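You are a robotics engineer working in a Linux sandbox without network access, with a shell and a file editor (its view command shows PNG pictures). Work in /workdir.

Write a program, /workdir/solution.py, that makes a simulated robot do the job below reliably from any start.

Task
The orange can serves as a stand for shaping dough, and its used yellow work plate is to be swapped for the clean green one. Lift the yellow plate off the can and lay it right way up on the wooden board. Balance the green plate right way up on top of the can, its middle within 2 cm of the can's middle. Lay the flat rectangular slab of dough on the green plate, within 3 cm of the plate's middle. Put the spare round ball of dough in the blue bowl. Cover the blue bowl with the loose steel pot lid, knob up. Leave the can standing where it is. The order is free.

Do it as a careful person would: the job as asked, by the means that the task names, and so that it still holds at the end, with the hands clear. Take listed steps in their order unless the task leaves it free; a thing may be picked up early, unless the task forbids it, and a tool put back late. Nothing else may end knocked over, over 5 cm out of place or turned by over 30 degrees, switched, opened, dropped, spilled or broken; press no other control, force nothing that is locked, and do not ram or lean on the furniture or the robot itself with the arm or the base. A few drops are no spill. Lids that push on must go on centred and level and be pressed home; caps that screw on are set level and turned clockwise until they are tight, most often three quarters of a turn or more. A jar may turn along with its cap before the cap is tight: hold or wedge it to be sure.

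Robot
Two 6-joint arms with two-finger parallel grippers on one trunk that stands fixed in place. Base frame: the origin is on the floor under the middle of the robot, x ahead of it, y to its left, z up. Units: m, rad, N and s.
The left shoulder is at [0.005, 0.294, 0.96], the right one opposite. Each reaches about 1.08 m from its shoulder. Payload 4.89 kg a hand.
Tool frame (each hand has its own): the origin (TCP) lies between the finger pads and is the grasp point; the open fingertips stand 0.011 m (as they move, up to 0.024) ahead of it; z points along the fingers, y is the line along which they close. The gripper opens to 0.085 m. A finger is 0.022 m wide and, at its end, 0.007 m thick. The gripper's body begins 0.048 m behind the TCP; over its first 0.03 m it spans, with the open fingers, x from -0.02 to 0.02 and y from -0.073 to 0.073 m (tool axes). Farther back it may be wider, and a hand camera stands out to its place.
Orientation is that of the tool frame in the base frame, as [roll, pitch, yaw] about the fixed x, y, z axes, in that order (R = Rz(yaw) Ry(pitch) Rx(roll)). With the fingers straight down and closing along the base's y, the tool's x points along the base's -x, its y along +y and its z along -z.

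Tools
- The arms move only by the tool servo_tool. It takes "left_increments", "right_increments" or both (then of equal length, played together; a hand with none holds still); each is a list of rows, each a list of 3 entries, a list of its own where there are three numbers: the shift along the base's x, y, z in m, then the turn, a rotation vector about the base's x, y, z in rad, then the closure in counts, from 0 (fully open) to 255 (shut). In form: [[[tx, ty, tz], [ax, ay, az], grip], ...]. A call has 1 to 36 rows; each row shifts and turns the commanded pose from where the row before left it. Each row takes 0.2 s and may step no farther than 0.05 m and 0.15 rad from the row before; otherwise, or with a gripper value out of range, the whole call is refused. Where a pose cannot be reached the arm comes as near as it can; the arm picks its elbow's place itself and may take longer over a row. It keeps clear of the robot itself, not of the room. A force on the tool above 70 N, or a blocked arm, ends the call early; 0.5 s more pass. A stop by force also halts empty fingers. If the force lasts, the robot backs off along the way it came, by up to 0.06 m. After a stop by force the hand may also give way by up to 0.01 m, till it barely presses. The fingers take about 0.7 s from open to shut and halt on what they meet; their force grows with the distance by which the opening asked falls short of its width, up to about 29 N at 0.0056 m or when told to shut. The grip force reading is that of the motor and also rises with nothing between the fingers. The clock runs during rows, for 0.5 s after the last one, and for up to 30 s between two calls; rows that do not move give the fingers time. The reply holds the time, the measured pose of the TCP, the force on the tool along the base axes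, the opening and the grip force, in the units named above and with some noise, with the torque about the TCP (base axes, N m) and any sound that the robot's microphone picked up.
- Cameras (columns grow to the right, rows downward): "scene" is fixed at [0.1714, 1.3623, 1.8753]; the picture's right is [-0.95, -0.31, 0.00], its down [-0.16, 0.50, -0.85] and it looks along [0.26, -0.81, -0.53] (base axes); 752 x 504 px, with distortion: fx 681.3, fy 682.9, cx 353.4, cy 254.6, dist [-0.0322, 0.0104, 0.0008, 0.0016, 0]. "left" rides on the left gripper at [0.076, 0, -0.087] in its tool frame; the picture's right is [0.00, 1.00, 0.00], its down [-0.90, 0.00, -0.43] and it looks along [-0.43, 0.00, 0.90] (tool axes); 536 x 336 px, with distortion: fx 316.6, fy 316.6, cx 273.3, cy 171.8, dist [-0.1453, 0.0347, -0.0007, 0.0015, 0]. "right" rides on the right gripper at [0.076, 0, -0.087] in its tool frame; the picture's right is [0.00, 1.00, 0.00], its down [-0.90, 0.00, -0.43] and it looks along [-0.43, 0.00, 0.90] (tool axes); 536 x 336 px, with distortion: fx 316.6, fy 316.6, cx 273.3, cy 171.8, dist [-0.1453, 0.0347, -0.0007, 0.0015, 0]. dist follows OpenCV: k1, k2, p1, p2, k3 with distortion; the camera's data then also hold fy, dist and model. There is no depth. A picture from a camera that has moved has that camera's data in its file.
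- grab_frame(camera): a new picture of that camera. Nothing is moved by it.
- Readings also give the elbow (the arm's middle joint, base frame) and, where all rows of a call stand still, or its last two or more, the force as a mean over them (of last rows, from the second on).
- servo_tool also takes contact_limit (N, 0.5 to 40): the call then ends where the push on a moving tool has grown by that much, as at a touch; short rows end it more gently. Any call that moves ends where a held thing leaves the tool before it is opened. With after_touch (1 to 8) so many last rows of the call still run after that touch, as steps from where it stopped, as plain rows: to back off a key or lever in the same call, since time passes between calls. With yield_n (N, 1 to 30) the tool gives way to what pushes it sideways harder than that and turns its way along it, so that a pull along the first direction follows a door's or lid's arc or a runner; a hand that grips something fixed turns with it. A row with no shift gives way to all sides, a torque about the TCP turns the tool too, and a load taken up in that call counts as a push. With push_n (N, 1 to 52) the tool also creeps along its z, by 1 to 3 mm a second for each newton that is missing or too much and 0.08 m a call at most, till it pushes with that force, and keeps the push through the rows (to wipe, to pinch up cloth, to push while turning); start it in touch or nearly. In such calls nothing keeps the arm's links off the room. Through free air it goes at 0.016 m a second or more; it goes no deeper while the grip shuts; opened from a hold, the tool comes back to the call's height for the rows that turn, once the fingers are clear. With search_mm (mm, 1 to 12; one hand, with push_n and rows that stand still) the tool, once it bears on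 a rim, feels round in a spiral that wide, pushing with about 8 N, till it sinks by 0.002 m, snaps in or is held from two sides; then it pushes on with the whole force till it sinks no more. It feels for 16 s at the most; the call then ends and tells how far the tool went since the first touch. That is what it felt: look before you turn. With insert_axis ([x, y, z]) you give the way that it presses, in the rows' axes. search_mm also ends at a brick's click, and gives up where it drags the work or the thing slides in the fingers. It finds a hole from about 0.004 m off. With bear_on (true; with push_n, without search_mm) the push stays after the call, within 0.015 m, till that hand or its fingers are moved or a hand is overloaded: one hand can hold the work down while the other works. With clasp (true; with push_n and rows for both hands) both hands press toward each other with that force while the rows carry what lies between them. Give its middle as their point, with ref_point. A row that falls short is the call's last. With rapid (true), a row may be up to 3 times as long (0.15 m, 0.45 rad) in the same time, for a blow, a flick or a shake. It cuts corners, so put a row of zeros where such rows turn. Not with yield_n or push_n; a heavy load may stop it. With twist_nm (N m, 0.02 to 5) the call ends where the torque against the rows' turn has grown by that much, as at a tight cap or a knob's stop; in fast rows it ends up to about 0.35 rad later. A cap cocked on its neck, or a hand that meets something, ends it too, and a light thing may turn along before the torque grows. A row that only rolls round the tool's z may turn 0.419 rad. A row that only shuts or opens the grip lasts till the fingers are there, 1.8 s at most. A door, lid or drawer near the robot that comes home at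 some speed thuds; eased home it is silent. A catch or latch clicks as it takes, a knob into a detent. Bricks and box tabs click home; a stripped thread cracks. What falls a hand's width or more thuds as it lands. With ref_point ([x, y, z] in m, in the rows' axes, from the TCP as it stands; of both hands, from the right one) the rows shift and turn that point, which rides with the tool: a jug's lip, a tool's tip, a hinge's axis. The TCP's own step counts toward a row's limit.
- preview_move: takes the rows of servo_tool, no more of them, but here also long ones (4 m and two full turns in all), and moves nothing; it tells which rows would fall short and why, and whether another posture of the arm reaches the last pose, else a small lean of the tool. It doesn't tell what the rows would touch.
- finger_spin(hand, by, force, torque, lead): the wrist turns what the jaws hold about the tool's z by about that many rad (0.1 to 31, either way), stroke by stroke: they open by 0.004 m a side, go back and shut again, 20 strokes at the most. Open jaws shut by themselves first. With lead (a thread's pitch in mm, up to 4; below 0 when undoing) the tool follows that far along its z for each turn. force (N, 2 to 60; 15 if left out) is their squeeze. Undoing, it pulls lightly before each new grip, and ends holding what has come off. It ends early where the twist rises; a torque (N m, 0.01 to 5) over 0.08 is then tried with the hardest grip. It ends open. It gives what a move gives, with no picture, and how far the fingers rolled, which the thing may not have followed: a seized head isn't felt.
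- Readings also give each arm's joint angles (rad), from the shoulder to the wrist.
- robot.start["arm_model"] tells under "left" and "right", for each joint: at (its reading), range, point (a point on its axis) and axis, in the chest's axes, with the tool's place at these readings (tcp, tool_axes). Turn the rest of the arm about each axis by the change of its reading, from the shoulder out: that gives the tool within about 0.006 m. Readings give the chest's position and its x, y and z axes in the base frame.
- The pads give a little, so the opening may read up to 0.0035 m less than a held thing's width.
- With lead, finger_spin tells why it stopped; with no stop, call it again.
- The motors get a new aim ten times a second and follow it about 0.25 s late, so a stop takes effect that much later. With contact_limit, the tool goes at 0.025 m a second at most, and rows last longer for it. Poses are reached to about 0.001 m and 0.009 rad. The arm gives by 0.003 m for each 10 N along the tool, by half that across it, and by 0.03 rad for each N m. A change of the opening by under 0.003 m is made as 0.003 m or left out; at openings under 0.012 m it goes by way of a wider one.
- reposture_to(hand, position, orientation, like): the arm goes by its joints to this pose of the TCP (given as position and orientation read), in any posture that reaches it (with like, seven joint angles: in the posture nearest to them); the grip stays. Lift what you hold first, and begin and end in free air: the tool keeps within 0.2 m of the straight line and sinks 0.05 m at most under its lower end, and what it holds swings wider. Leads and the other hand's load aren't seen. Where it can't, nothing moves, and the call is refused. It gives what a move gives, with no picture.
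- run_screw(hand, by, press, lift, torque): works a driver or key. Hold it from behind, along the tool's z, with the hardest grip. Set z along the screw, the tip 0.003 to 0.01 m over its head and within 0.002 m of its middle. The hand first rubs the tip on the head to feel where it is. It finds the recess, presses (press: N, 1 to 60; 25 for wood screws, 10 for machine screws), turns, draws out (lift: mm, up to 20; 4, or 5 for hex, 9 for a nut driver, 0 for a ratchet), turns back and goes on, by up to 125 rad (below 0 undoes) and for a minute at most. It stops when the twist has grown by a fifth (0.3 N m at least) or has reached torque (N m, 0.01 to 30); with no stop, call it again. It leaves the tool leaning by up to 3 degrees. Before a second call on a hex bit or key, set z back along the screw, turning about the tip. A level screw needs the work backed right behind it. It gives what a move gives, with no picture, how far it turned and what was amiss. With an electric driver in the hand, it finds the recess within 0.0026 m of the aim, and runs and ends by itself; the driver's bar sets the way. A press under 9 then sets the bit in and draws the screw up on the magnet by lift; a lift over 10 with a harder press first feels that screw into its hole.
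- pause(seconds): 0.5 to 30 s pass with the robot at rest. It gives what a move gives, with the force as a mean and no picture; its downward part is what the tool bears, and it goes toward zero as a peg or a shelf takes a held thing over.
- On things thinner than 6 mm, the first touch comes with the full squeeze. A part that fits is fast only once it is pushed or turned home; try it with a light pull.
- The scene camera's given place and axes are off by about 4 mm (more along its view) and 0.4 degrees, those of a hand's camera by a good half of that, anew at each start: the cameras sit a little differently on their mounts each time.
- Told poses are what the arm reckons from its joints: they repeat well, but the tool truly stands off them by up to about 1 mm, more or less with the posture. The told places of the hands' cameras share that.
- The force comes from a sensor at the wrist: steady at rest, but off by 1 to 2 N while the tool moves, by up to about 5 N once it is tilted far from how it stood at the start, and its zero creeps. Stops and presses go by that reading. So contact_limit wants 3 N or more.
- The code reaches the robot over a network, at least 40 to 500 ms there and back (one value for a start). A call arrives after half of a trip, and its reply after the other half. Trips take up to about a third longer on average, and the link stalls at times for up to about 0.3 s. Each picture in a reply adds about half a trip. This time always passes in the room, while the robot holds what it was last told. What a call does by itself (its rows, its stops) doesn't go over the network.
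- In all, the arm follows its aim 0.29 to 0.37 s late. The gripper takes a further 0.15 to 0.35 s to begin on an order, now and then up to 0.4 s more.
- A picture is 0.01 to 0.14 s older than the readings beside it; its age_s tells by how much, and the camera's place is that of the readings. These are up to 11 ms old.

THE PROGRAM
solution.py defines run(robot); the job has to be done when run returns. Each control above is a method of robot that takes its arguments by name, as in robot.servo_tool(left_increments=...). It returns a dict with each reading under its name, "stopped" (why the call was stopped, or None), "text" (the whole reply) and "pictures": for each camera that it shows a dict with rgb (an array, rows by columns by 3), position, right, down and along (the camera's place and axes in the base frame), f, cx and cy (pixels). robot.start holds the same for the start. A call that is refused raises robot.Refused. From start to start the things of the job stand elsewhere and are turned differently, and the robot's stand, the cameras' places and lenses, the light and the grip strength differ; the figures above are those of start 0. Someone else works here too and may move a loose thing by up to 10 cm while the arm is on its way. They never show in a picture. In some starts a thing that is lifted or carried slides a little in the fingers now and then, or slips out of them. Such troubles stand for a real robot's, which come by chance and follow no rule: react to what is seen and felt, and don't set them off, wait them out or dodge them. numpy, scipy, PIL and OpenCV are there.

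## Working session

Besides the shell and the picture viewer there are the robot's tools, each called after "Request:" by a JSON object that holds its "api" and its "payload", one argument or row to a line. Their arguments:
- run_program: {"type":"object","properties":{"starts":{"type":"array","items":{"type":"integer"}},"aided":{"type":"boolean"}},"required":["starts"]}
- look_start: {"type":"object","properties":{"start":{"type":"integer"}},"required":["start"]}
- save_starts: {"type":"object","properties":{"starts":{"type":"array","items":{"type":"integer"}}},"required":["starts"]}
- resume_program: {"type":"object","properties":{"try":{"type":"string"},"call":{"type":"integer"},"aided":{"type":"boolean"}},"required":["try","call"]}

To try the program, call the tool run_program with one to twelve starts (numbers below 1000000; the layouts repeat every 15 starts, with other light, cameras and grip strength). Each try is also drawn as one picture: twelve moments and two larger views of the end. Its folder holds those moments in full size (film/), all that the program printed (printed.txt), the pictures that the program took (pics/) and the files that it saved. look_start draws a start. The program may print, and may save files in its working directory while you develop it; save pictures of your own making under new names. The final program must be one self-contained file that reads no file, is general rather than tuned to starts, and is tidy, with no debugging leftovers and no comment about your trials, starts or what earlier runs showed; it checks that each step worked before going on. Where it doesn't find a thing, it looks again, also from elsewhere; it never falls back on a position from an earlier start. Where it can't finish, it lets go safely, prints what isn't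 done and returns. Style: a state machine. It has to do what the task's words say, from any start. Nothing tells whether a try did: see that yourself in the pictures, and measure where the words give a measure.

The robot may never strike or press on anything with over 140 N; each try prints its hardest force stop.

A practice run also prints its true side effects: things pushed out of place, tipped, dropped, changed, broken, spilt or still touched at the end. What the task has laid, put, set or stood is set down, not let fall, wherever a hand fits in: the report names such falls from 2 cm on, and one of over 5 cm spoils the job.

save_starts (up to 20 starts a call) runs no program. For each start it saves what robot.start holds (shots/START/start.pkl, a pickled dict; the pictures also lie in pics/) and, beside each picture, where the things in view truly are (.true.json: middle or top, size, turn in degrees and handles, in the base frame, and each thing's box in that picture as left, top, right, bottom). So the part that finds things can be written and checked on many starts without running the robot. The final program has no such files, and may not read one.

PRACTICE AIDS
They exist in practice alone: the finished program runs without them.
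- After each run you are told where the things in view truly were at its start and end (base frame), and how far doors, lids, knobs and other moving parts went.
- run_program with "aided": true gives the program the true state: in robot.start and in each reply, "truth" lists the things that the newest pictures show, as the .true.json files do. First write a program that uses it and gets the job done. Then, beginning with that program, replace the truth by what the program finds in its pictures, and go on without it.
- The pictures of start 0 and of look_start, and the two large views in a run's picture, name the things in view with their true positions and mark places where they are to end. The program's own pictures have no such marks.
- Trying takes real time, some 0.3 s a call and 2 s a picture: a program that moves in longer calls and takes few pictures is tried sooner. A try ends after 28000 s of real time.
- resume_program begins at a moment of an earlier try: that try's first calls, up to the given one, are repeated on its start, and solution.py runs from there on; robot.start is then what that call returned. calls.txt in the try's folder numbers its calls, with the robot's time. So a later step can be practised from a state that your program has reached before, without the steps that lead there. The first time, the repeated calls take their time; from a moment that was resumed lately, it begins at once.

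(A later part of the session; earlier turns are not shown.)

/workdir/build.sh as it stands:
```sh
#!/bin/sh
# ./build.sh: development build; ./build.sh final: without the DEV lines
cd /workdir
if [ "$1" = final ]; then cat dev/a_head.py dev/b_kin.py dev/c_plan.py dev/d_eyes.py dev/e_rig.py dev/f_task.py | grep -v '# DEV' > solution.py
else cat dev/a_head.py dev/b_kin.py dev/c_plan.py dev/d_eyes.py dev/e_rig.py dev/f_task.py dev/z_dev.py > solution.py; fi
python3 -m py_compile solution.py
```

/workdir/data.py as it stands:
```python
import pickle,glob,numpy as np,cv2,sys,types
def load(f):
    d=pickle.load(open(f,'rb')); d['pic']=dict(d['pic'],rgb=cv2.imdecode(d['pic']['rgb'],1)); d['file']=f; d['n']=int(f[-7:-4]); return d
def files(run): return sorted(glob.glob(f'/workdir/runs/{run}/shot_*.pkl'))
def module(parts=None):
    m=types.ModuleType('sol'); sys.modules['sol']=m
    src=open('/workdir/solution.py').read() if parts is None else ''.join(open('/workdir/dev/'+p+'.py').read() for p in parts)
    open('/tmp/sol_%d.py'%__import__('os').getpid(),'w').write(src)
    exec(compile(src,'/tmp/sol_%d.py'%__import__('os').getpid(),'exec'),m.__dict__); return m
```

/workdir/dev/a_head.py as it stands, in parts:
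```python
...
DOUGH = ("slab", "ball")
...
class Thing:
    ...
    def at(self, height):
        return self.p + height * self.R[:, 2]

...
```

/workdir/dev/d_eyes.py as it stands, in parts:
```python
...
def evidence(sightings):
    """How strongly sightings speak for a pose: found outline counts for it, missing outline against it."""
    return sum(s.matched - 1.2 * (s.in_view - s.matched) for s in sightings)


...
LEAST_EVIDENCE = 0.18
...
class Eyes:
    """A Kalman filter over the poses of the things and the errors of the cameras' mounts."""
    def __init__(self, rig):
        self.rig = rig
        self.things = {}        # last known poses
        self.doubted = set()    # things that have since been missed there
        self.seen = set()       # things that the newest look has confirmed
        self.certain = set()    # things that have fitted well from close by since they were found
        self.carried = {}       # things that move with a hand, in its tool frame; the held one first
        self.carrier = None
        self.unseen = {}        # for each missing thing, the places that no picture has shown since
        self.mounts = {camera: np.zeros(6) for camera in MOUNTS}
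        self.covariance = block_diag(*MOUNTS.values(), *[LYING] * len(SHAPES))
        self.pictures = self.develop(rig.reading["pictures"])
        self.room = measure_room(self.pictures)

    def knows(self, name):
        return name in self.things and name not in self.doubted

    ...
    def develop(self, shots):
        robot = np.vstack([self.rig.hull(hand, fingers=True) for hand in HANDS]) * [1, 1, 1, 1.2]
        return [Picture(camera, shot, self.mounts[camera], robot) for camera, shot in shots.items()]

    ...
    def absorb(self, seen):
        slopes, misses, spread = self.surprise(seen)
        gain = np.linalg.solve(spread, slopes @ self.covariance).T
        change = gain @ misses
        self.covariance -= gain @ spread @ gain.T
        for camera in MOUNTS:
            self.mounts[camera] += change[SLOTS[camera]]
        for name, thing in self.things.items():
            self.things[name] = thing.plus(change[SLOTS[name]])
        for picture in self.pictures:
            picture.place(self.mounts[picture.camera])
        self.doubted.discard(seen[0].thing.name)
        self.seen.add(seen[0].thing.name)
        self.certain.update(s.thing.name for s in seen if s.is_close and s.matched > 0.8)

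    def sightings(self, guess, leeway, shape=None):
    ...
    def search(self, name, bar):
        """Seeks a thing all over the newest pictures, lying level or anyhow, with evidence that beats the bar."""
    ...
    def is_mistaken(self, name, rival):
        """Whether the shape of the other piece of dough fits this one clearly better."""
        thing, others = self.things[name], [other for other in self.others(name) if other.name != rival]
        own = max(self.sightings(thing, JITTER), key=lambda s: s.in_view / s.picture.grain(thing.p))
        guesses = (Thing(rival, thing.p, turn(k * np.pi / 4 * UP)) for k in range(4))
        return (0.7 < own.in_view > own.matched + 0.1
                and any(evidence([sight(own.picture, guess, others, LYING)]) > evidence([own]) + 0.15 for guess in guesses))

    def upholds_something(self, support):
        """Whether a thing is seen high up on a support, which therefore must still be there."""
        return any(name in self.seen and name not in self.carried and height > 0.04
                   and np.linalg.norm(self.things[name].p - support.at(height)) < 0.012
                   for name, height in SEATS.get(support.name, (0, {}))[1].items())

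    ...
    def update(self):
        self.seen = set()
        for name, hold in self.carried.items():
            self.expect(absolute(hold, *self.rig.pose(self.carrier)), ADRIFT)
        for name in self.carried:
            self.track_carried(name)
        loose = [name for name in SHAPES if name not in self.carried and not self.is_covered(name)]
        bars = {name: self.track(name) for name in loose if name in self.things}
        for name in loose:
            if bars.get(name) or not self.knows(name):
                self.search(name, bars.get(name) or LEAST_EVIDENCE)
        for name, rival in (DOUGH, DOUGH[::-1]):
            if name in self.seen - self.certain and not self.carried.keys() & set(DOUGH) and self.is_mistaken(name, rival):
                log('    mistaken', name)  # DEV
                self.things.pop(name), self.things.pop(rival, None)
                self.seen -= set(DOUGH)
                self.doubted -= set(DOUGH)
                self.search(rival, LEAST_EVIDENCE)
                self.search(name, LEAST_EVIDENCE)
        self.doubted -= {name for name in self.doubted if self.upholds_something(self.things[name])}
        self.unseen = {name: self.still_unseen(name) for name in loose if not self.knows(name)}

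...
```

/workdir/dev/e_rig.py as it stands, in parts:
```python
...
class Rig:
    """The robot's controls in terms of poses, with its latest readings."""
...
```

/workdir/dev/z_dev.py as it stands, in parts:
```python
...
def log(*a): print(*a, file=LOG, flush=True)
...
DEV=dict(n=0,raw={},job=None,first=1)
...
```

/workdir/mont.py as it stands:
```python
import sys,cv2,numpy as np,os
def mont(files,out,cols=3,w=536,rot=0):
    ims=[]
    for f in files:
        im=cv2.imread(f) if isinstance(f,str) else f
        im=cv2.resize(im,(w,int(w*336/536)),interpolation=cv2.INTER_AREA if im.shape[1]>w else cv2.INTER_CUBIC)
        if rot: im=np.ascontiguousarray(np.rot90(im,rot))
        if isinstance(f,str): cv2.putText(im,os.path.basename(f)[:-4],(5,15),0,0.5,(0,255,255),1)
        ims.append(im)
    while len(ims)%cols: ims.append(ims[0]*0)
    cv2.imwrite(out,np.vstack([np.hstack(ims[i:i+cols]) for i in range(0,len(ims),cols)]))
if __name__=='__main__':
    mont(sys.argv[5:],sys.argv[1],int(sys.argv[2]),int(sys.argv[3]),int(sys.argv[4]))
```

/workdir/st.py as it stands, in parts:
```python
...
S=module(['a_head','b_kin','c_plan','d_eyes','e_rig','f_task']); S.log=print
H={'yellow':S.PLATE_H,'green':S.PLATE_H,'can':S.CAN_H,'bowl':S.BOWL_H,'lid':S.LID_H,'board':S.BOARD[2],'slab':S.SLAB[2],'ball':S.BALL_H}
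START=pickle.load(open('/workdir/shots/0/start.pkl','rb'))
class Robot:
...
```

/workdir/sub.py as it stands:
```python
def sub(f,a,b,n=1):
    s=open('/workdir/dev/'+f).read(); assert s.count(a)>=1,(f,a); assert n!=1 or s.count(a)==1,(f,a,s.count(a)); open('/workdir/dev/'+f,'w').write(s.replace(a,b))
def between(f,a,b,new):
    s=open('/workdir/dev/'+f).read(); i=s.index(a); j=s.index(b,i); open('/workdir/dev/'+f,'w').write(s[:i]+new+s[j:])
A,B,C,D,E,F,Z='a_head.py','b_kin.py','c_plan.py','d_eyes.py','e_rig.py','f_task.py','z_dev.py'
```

```bash
cd /workdir; for f in 031_start31 031_start33 031_start39 033_start209 034_start2; do echo "== $f"; grep -n -B2 -A4 "mistaken" runs/$f/log.txt | cut -c1-140; done; grep -n -B3 -A8 "adrift" runs/034_start2/log.txt | cut -c1-140
```

```text
== 031_start31
168-  hold ball [-0.001   0.0021  0.0256] tilt 6.1 seen True w 0.0464 ff 2.5
169-STATE release ('ball', 'left') 326.2
170:    mistaken slab
171-    found ball [ 0.656 -0.198  0.907]  1.62 [('l', 1.0, 1.0), ('r', 0.62, 0.62)]
172-    found slab [0.68  0.034 1.024] adrift 0.68 [('r', 0.98, 0.98)]
173-  look 88 lr 0.9s yel:2+ gre:1+ can:2+ bow:1+ boa:2+ lid:2. bal:2+ sla:6+
174-STATE choose ('ball', 'left') 330.5
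== 031_start33
8-    found ball [ 0.674 -0.121  0.9  ]  0.84 [('s', 0.37, 0.48), ('r', 0.57, 0.82), ('l', 0.38, 0.42)]
9-    found slab [ 0.708 -0.141  0.9  ]  0.3 [('r', 0.27, 0.27)]
10:    mistaken ball
11-    found slab [ 0.692 -0.124  0.9  ]  1.4 [('s', 0.35, 0.35), ('r', 0.75, 0.75), ('l', 0.3, 0.3)]
12-    found ball [ 0.852 -0.125  0.9  ]  2.0 [('s', 1.0, 1.0), ('r', 1.0, 1.0)]
13-  look 3 srl 6.8s yel:3+ gre:4+ can:3+ bow:4+ boa:2+ lid:4+ bal:4+ sla:3+
14-  travel left [0.344 0.332 1.29 ] legs [(204, 0.0726)]
== 031_start39
113-  hold green [-0.003   0.0189  0.1026] tilt 0.4 seen True w 0.006 ff 22.0
114-STATE release ('green', 'left') 173.3
115:    mistaken slab
116-    found ball [ 0.855 -0.177  0.9  ]  1.62 [('l', 0.62, 0.62), ('r', 1.0, 1.0)]
117-    found slab [ 0.683 -0.069  1.023]  0.3 [('r', 0.68, 1.0)]
118-  look 60 lr 1.4s yel:1+ gre:3+ can:2+ bow:3+ boa:2+ lid:1. bal:3+ sla:4+
119-STATE choose ('green', 'left') 177.6
== 033_start209
64-    rrt 0
65-  travel right [ 0.601 -0.074  1.065] legs [(41, 0.0116), (19, 0.0249)]
66:    mistaken slab
67-    found ball [ 0.863 -0.129  0.9  ]  0.47 [('l', 0.53, 0.55)]
68-  look 32 lr 1.0s yel:2+ gre:1+h(2) can:1+ bow:2+ boa:1+ lid:1+ bal:4+ sla:--
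69-  hold green [0.0014 0.0126 0.0984] tilt 1.8 seen True w 0.0032 ff 23.4
70-    found slab [ 0.782 -0.156  0.9  ]  0.78 [('r', 0.9, 1.0)]
== 034_start2
34-STATE carry ('yellow', 'left') 38.3
35-  travel left [0.626 0.234 0.978] legs [(36, 0.0136), (20, 0.0252)]
36:    mistaken ball
37-    found slab [ 0.911 -0.132  0.907] adrift 0.19 [('l', 0.62, 1.0), ('r', 0.83, 1.0)]
38-    found ball [ 0.786 -0.123  0.9  ]  0.51 [('r', 0.65, 0.77)]
39-  look 16 lr 1.6s yel:2+h(4) gre:2+ can:1+ bow:2+ boa:2+ lid:2+ bal:121+ sla:134+
40-  hold yellow [0.     0.0151 0.0948] tilt 4.4 seen True w 0.0029 ff 31.4
41:    mistaken slab
42-    found ball [ 0.907 -0.128  0.9  ]  1.52 [('l', 0.52, 0.52), ('r', 1.0, 1.0)]
43-    found slab [ 0.795 -0.122  0.9  ]  0.73 [('r', 0.73, 0.73)]
44-  look 18 lr 0.9s yel:1+h(5) gre:2+ can:1+ bow:2+ boa:1+ lid:2+ bal:2+ sla:1+
45-  hold yellow [-0.0001  0.0144  0.0928] tilt 6.9 seen True w 0.0029 ff 31.2
34-STATE carry ('yellow', 'left') 38.3
35-  travel left [0.626 0.234 0.978] legs [(36, 0.0136), (20, 0.0252)]
36-    mistaken ball
37:    found slab [ 0.911 -0.132  0.907] adrift 0.19 [('l', 0.62, 1.0), ('r', 0.83, 1.0)]
38-    found ball [ 0.786 -0.123  0.9  ]  0.51 [('r', 0.65, 0.77)]
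39-  look 16 lr 1.6s yel:2+h(4) gre:2+ can:1+ bow:2+ boa:2+ lid:2+ bal:121+ sla:134+
40-  hold yellow [0.     0.0151 0.0948] tilt 4.4 seen True w 0.0029 ff 31.4
41-    mistaken slab
42-    found ball [ 0.907 -0.128  0.9  ]  1.52 [('l', 0.52, 0.52), ('r', 1.0, 1.0)]
43-    found slab [ 0.795 -0.122  0.9  ]  0.73 [('r', 0.73, 0.73)]
44-  look 18 lr 0.9s yel:1+h(5) gre:2+ can:1+ bow:2+ boa:1+ lid:2+ bal:2+ sla:1+
45-  hold yellow [-0.0001  0.0144  0.0928] tilt 6.9 seen True w 0.0029 ff 31.2
```

```bash
cd /workdir; cat > tmp1.py <<'E'
from sub import *
sub(D,'''        self.certain.update(s.thing.name for s in seen if s.is_close and s.matched > 0.8)
''','''        if evidence(seen + [s for s in seen if s.is_close]) > 1.4:
            self.certain.add(seen[0].thing.name)
''')
sub(D,'# things that have fitted well from close by since they were found','# things that have fitted well, from close by or in several pictures, since found')
between(D,'''        for name, rival in (DOUGH, DOUGH[::-1]):''','''        self.doubted -= {name for name in self.doubted if self.upholds''','''        if not any(name in self.carried or (name in self.certain and self.knows(name)) for name in DOUGH):
            self.tell_dough_apart()
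''')
sub(D,'''    def upholds_something(''','''    def tell_dough_apart(self):
        for name, rival in (DOUGH, DOUGH[::-1]):
            if name in self.seen and self.is_mistaken(name, rival):
                log('    mistaken', name)  # DEV
                self.things.pop(name)
                self.things.pop(rival, None)
                self.seen -= set(DOUGH)
                self.doubted -= set(DOUGH)
                self.search(rival, LEAST_EVIDENCE)
                self.search(name, LEAST_EVIDENCE)

    def upholds_something(''')
E
python3 tmp1.py; cat replay.py | head -50; cat rep.sh; cat ba3.py | head -30; ls shots | tr '\n' ' '
```

```text
"""replay recorded aided runs through Eyes: python3 replay.py run [run...]"""
from data import *
import time
S=module(['a_head','b_kin','c_plan','d_eyes','e_rig'])
H={'yellow':0.023,'green':0.023,'can':0.115,'bowl':0.061,'lid':0.045,'board':0.016,'slab':0.018,'ball':0.035}
S.log=lambda *a: print(*a) if len(sys.argv)==2 else None
def replay(run,verbose=False,stop=None):
    s=int(run.split('start')[1]); st=pickle.load(open(f'shots/{s}/start.pkl','rb'))
    D=[load(f) for f in files(run)]
    rig=S.Rig(types.SimpleNamespace(start=st)); eyes=S.Eyes(rig)
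    groups=[]
    for d in D:
        if groups and groups[-1][0]['reading']['time']==d['reading']['time'] and d['cam'] not in [g['cam'] for g in groups[-1]]: groups[-1].append(d)
        else: groups.append([d])
    rows=[]
    for gi,g in enumerate(groups):
        d=g[-1]; rig.reading.update(d['reading'])
        if d['held'] and not eyes.carried:
            h,n,p,R=d['held']; eyes.carrier=h; eyes.carried={n:S.Thing(n,p,R)}
            if n=='green' and eyes.knows('slab') and eyes.things['slab'].p[2]>0.95: eyes.carried['slab']=S.absolute(S.relative(eyes.things['slab'],eyes.things[n].p,eyes.things[n].R),p,R@np.eye(3)) if 0 else S.absolute(S.relative(eyes.things['slab'],eyes.things[n].p,S.turn(np.radians(d['truth'][n]['yaw'])*S.UP)),p,R)
        elif not d['held'] and eyes.carried:
          for n in list(eyes.carried):
            t=d['truth'][n]; eyes.carried={}
            eyes.expect(eyes.settled(S.Thing(n,np.array(t['centre'])-H[n]/2*S.UP+[0.004,-0.004,0],S.turn(np.radians(t['yaw']+5)*S.UP))),S.LYING*0.1)
        t0=time.process_time()
        eyes.pictures=eyes.develop({x['cam']:x['pic'] for x in g})
        if gi==1: eyes.room=S.measure_room(eyes.pictures)
        eyes.update(); dt=time.process_time()-t0
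        o=f"{d['n']:3d} {''.join(x['cam'][0] for x in g):3s} {dt:.1f}s "
        for n in S.SHAPES:
            t=d['truth'].get(n); fresh=t and (t['at']>=g[0]['n'] or gi==0)
            if n not in eyes.things: o+=f' {n[:3]}:----  '; e=np.nan
            else:
                th=eyes.things[n]; v=th.at(H[n]/2)-np.array(t['centre']) if t else np.full(3,np.nan); e=np.linalg.norm(v)
                o+=f" {n[:3]}:{e*1e3:4.1f}{'?' if n in eyes.doubted else '+' if n in eyes.seen else ' '}{'h' if n in eyes.carried else ' ' if fresh else '.'}"
            rows.append((run,d['n'],n,e,n in eyes.seen,n in eyes.doubted,n in eyes.carried,bool(fresh),gi,dt))
        if verbose: print(o)
        if stop and d['n']>=stop: break
    return rows,eyes,D
if __name__=='__main__':
    if len(sys.argv)==2: rows,eyes,_=replay(sys.argv[1],True); print({k:(v*1e3).round(1) for k,v in eyes.mounts.items()})
    else:
        rows=sum([replay(r)[0] for r in sys.argv[2:]],[]); pickle.dump(rows,open('/tmp/rep%s.pkl'%sys.argv[1],'wb'))
python3 replay.py 0 007_start2 007_start4 007_start5 007_start6 007_start7 007_start8 004_start3 & python3 replay.py 1 007_start9 007_start10 007_start11 007_start12 007_start13 007_start14 004_start1; wait
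python3 - <<'F'
import pickle,numpy as np
R=sum([pickle.load(open('/tmp/rep%d.pkl'%k,'rb')) for k in (0,1)],[])
for n in dict.fromkeys(r[2] for r in R):
    L=[r for r in R if r[2]==n and r[8]>0]
    e=np.array([r[3] for r in L if r[4] and not r[6] and r[7]])*1e3; h=np.array([r[3] for r in L if r[4] and r[6] and r[7]]+[0])*1e3
    t=lambda r:r[0].split('start')[1]+'/%d'%r[1]
    print(n,'seen',np.nanpercentile(e,[50,90,99]).round(1),'held',np.nanpercentile(h,[50,90,100]).round(1),'held unseen',[t(r) for r in L if r[6] and not r[4]])
    print('   big',[t(r)+':%d'%(r[3]*1e3) for r in L if r[3]>0.007 and r[7] and not r[5]][:14])
    print('   doubted',[t(r) for r in L if r[5]][:14],'unknown',[t(r) for r in L if np.isnan(r[3])][:14])
print('time',np.percentile([r[9] for r in R],[50,90,100]).round(2))
F
import pickle,numpy as np
D=sum([pickle.load(open('/tmp/ba%d.pkl'%k,'rb')) for k in (0,1)],[])
cams=sorted({(d['run'],d['cam']) for d in D})
bins={'can':[0.02,0.09],'bowl':[0.005,0.02,0.045],'yellow':[0.008],'green':[0.008],'lid':[0.039],'ball':[0.01,0.025],'board':[0.008],'slab':[0.009]}
off={};N=6*len(cams)+2
for n in bins: off[n]=N; N+=2*(len(bins[n])+1)+1
rows=[];b=[];sg=[];tag=[]
for d in D:
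    if d['cam']=='scene': continue
    m=len(d['miss']);J=np.zeros((m,N)); c=6*cams.index((d['run'],d['cam'])); r=d['pts']-d['eye']; dist=np.linalg.norm(r,axis=1)
    J[:,c:c+3]=d['normals']@d['axes'].T; J[:,c+3:c+6]=np.cross(r,d['normals'])@d['axes'].T
    J[:,6*len(cams):6*len(cams)+2]=J[:,c+3:c+5]
    n=d['name']; k=off[n]+2*np.digitize(d['touch'][:,2],bins[n])
    J[np.arange(m),k]=np.linalg.norm(d['normals'][:,:2],axis=1); J[np.arange(m),k+1]=d['normals'][:,2]
    J[:,off[n]+2*(len(bins[n])+1)]=dist/d['f']
    rows.append(J);b.append(d['miss']);sg.append(0.0003+0.7*dist/d['f']); tag+= [n]*len(dist)
J=np.vstack(rows);b=np.concatenate(b);sg=np.concatenate(sg);tag=np.array(tag)
x=np.zeros(N); pri=np.array([0.0025]*3+[0.004]*3); sp=np.full(N-6*len(cams),0.005)
for n in bins: sp[off[n]+2*(len(bins[n])+1)-6*len(cams)]=1
P=np.diag(np.concatenate([np.tile(pri,len(cams)),sp])**-2)
for it in range(12):
    r=b-J@x; w=1/sg**2/(1+(r/(sg*max(1.5,6-it)))**2)/10
    x=np.linalg.solve((J.T*w)@J+P,(J.T*w)@b)
r=b-J@x
print('common rot deg',np.degrees(x[6*len(cams):6*len(cams)+2]).round(2))
X=x[:6*len(cams)].reshape(-1,6)[[c[1]!='scene' for c in cams]]; print('mean',(X.mean(0)*1e3).round(2),'sd',(X.std(0)*1e3).round(2))
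for n in bins:
    k=off[n]; m=tag==n; L=len(bins[n])+1
    print(n,'correction (dr,dz) per bin',(-x[k:k+2*L].reshape(-1,2)*1e3).round(1).tolist(),'px',round(-x[k+2*L],2),'resid mm',np.percentile(np.abs(r[m])*1e3,[50,90]).round(2),'rel',np.percentile(np.abs(r[m])/sg[m],[50,90]).round(2))
pickle.dump({c:x[6*i:6*i+6] for i,c in enumerate(cams)},open('/tmp/cams.pkl','wb'))
0 1 10 11 12 13 14 15 16 17 18 19 2 3 4 5 6 7 8 9 
```

```bash
cd /workdir; cat > first.py <<'E'
"""first two looks of recent runs from scratch"""
from st import *
import glob
S.log=lambda *a:None
runs=sorted(glob.glob('runs/03[134]_start*'))[int(sys.argv[1])::2]
for run in runs:
    run=run[5:]; G=[load(f'runs/{run}/shot_{n:03d}.pkl') for n in range(1,7)]
    st=dict(START,**G[0]['reading']); st['pictures']={g['cam']:g['pic'] for g in G[:3]}
    rig=S.Rig(Robot(st)); e=S.Eyes(rig); o=run
    for part in (0,1):
        if part: rig.reading.update(G[5]['reading']); e.pictures=e.develop({g['cam']:g['pic'] for g in G[3:]})
        e.update(); tr=G[5]['truth']
        o+=' |'+''.join(' %s:%s%s'%(n[:3],'%.0f'%(1e3*np.linalg.norm(e.things[n].at(H[n]/2)-tr[n]['centre'])) if n in e.things and n in tr else '--','!' if n in e.certain else '') for n in (S.SHAPES if part else S.DOUGH))
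    print(o,flush=True)
E
(python3 first.py 0 & python3 first.py 1; wait) | sort
```

```text
031_start13 | sla:2 bal:2 | yel:2! gre:1! can:1 bow:3 boa:2! lid:1 bal:0! sla:0
031_start17 | sla:-- bal:2! | yel:1! gre:1! can:1 bow:5 boa:2! lid:2! bal:1! sla:1
031_start20 | sla:-- bal:2! | yel:1! gre:1! can:1 bow:3 boa:2! lid:2! bal:1! sla:--
031_start26 | sla:1 bal:1! | yel:1! gre:2! can:2 bow:5 boa:2! lid:1! bal:1! sla:2!
031_start31 | sla:1 bal:1! | yel:1! gre:1! can:2 bow:3 boa:2! lid:2 bal:1! sla:2
031_start33 | sla:3! bal:4! | yel:1! gre:1! can:1 bow:1 boa:1! lid:2 bal:1! sla:2!
031_start36 | sla:3! bal:4! | yel:1! gre:1! can:1 bow:3 boa:1! lid:1 bal:1! sla:2!
031_start39 | sla:3 bal:3! | yel:2! gre:1! can:2 bow:6 boa:3! lid:2! bal:2! sla:2
031_start7 | sla:1 bal:2! | yel:2! gre:3! can:2 bow:2 boa:2! lid:3! bal:2! sla:2
031_start8 | sla:3 bal:4! | yel:1! gre:1! can:1 bow:5 boa:1! lid:1! bal:2! sla:1
033_start203 | sla:1 bal:1 | yel:1! gre:2! can:2 bow:3 boa:2! lid:2 bal:1! sla:2
033_start204 | sla:1 bal:3! | yel:1! gre:2! can:2 bow:8 boa:1! lid:1! bal:2! sla:2!
033_start208 | sla:-- bal:3! | yel:2! gre:3! can:3 bow:6 boa:3! lid:3! bal:3! sla:--
033_start209 | sla:3 bal:3! | yel:3! gre:2! can:2 bow:2 boa:2! lid:2 bal:2! sla:2
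034_start0 | sla:1 bal:1! | yel:1! gre:1! can:1 bow:3 boa:2! lid:1 bal:1! sla:1
034_start13 | sla:2 bal:2 | yel:1! gre:1! can:1 bow:4 boa:2! lid:1 bal:0! sla:0
034_start2 | sla:-- bal:2 | yel:2! gre:3! can:1 bow:3 boa:1! lid:3 bal:2! sla:4
034_start8 | sla:3 bal:4! | yel:1! gre:1! can:1 bow:6 boa:1! lid:1! bal:2! sla:2
034_start9 | sla:3 bal:4! | yel:2! gre:1! can:1 bow:4 boa:2! lid:2! bal:2! sla:0
```

```bash
cd /workdir; ./build.sh; rm -rf dev_bak4; cp -r dev dev_bak4; du -sh runs; df -h . | tail -1
```

```text
5.0G	runs
/dev/vda        252G  6.5G   75G   8% /
```

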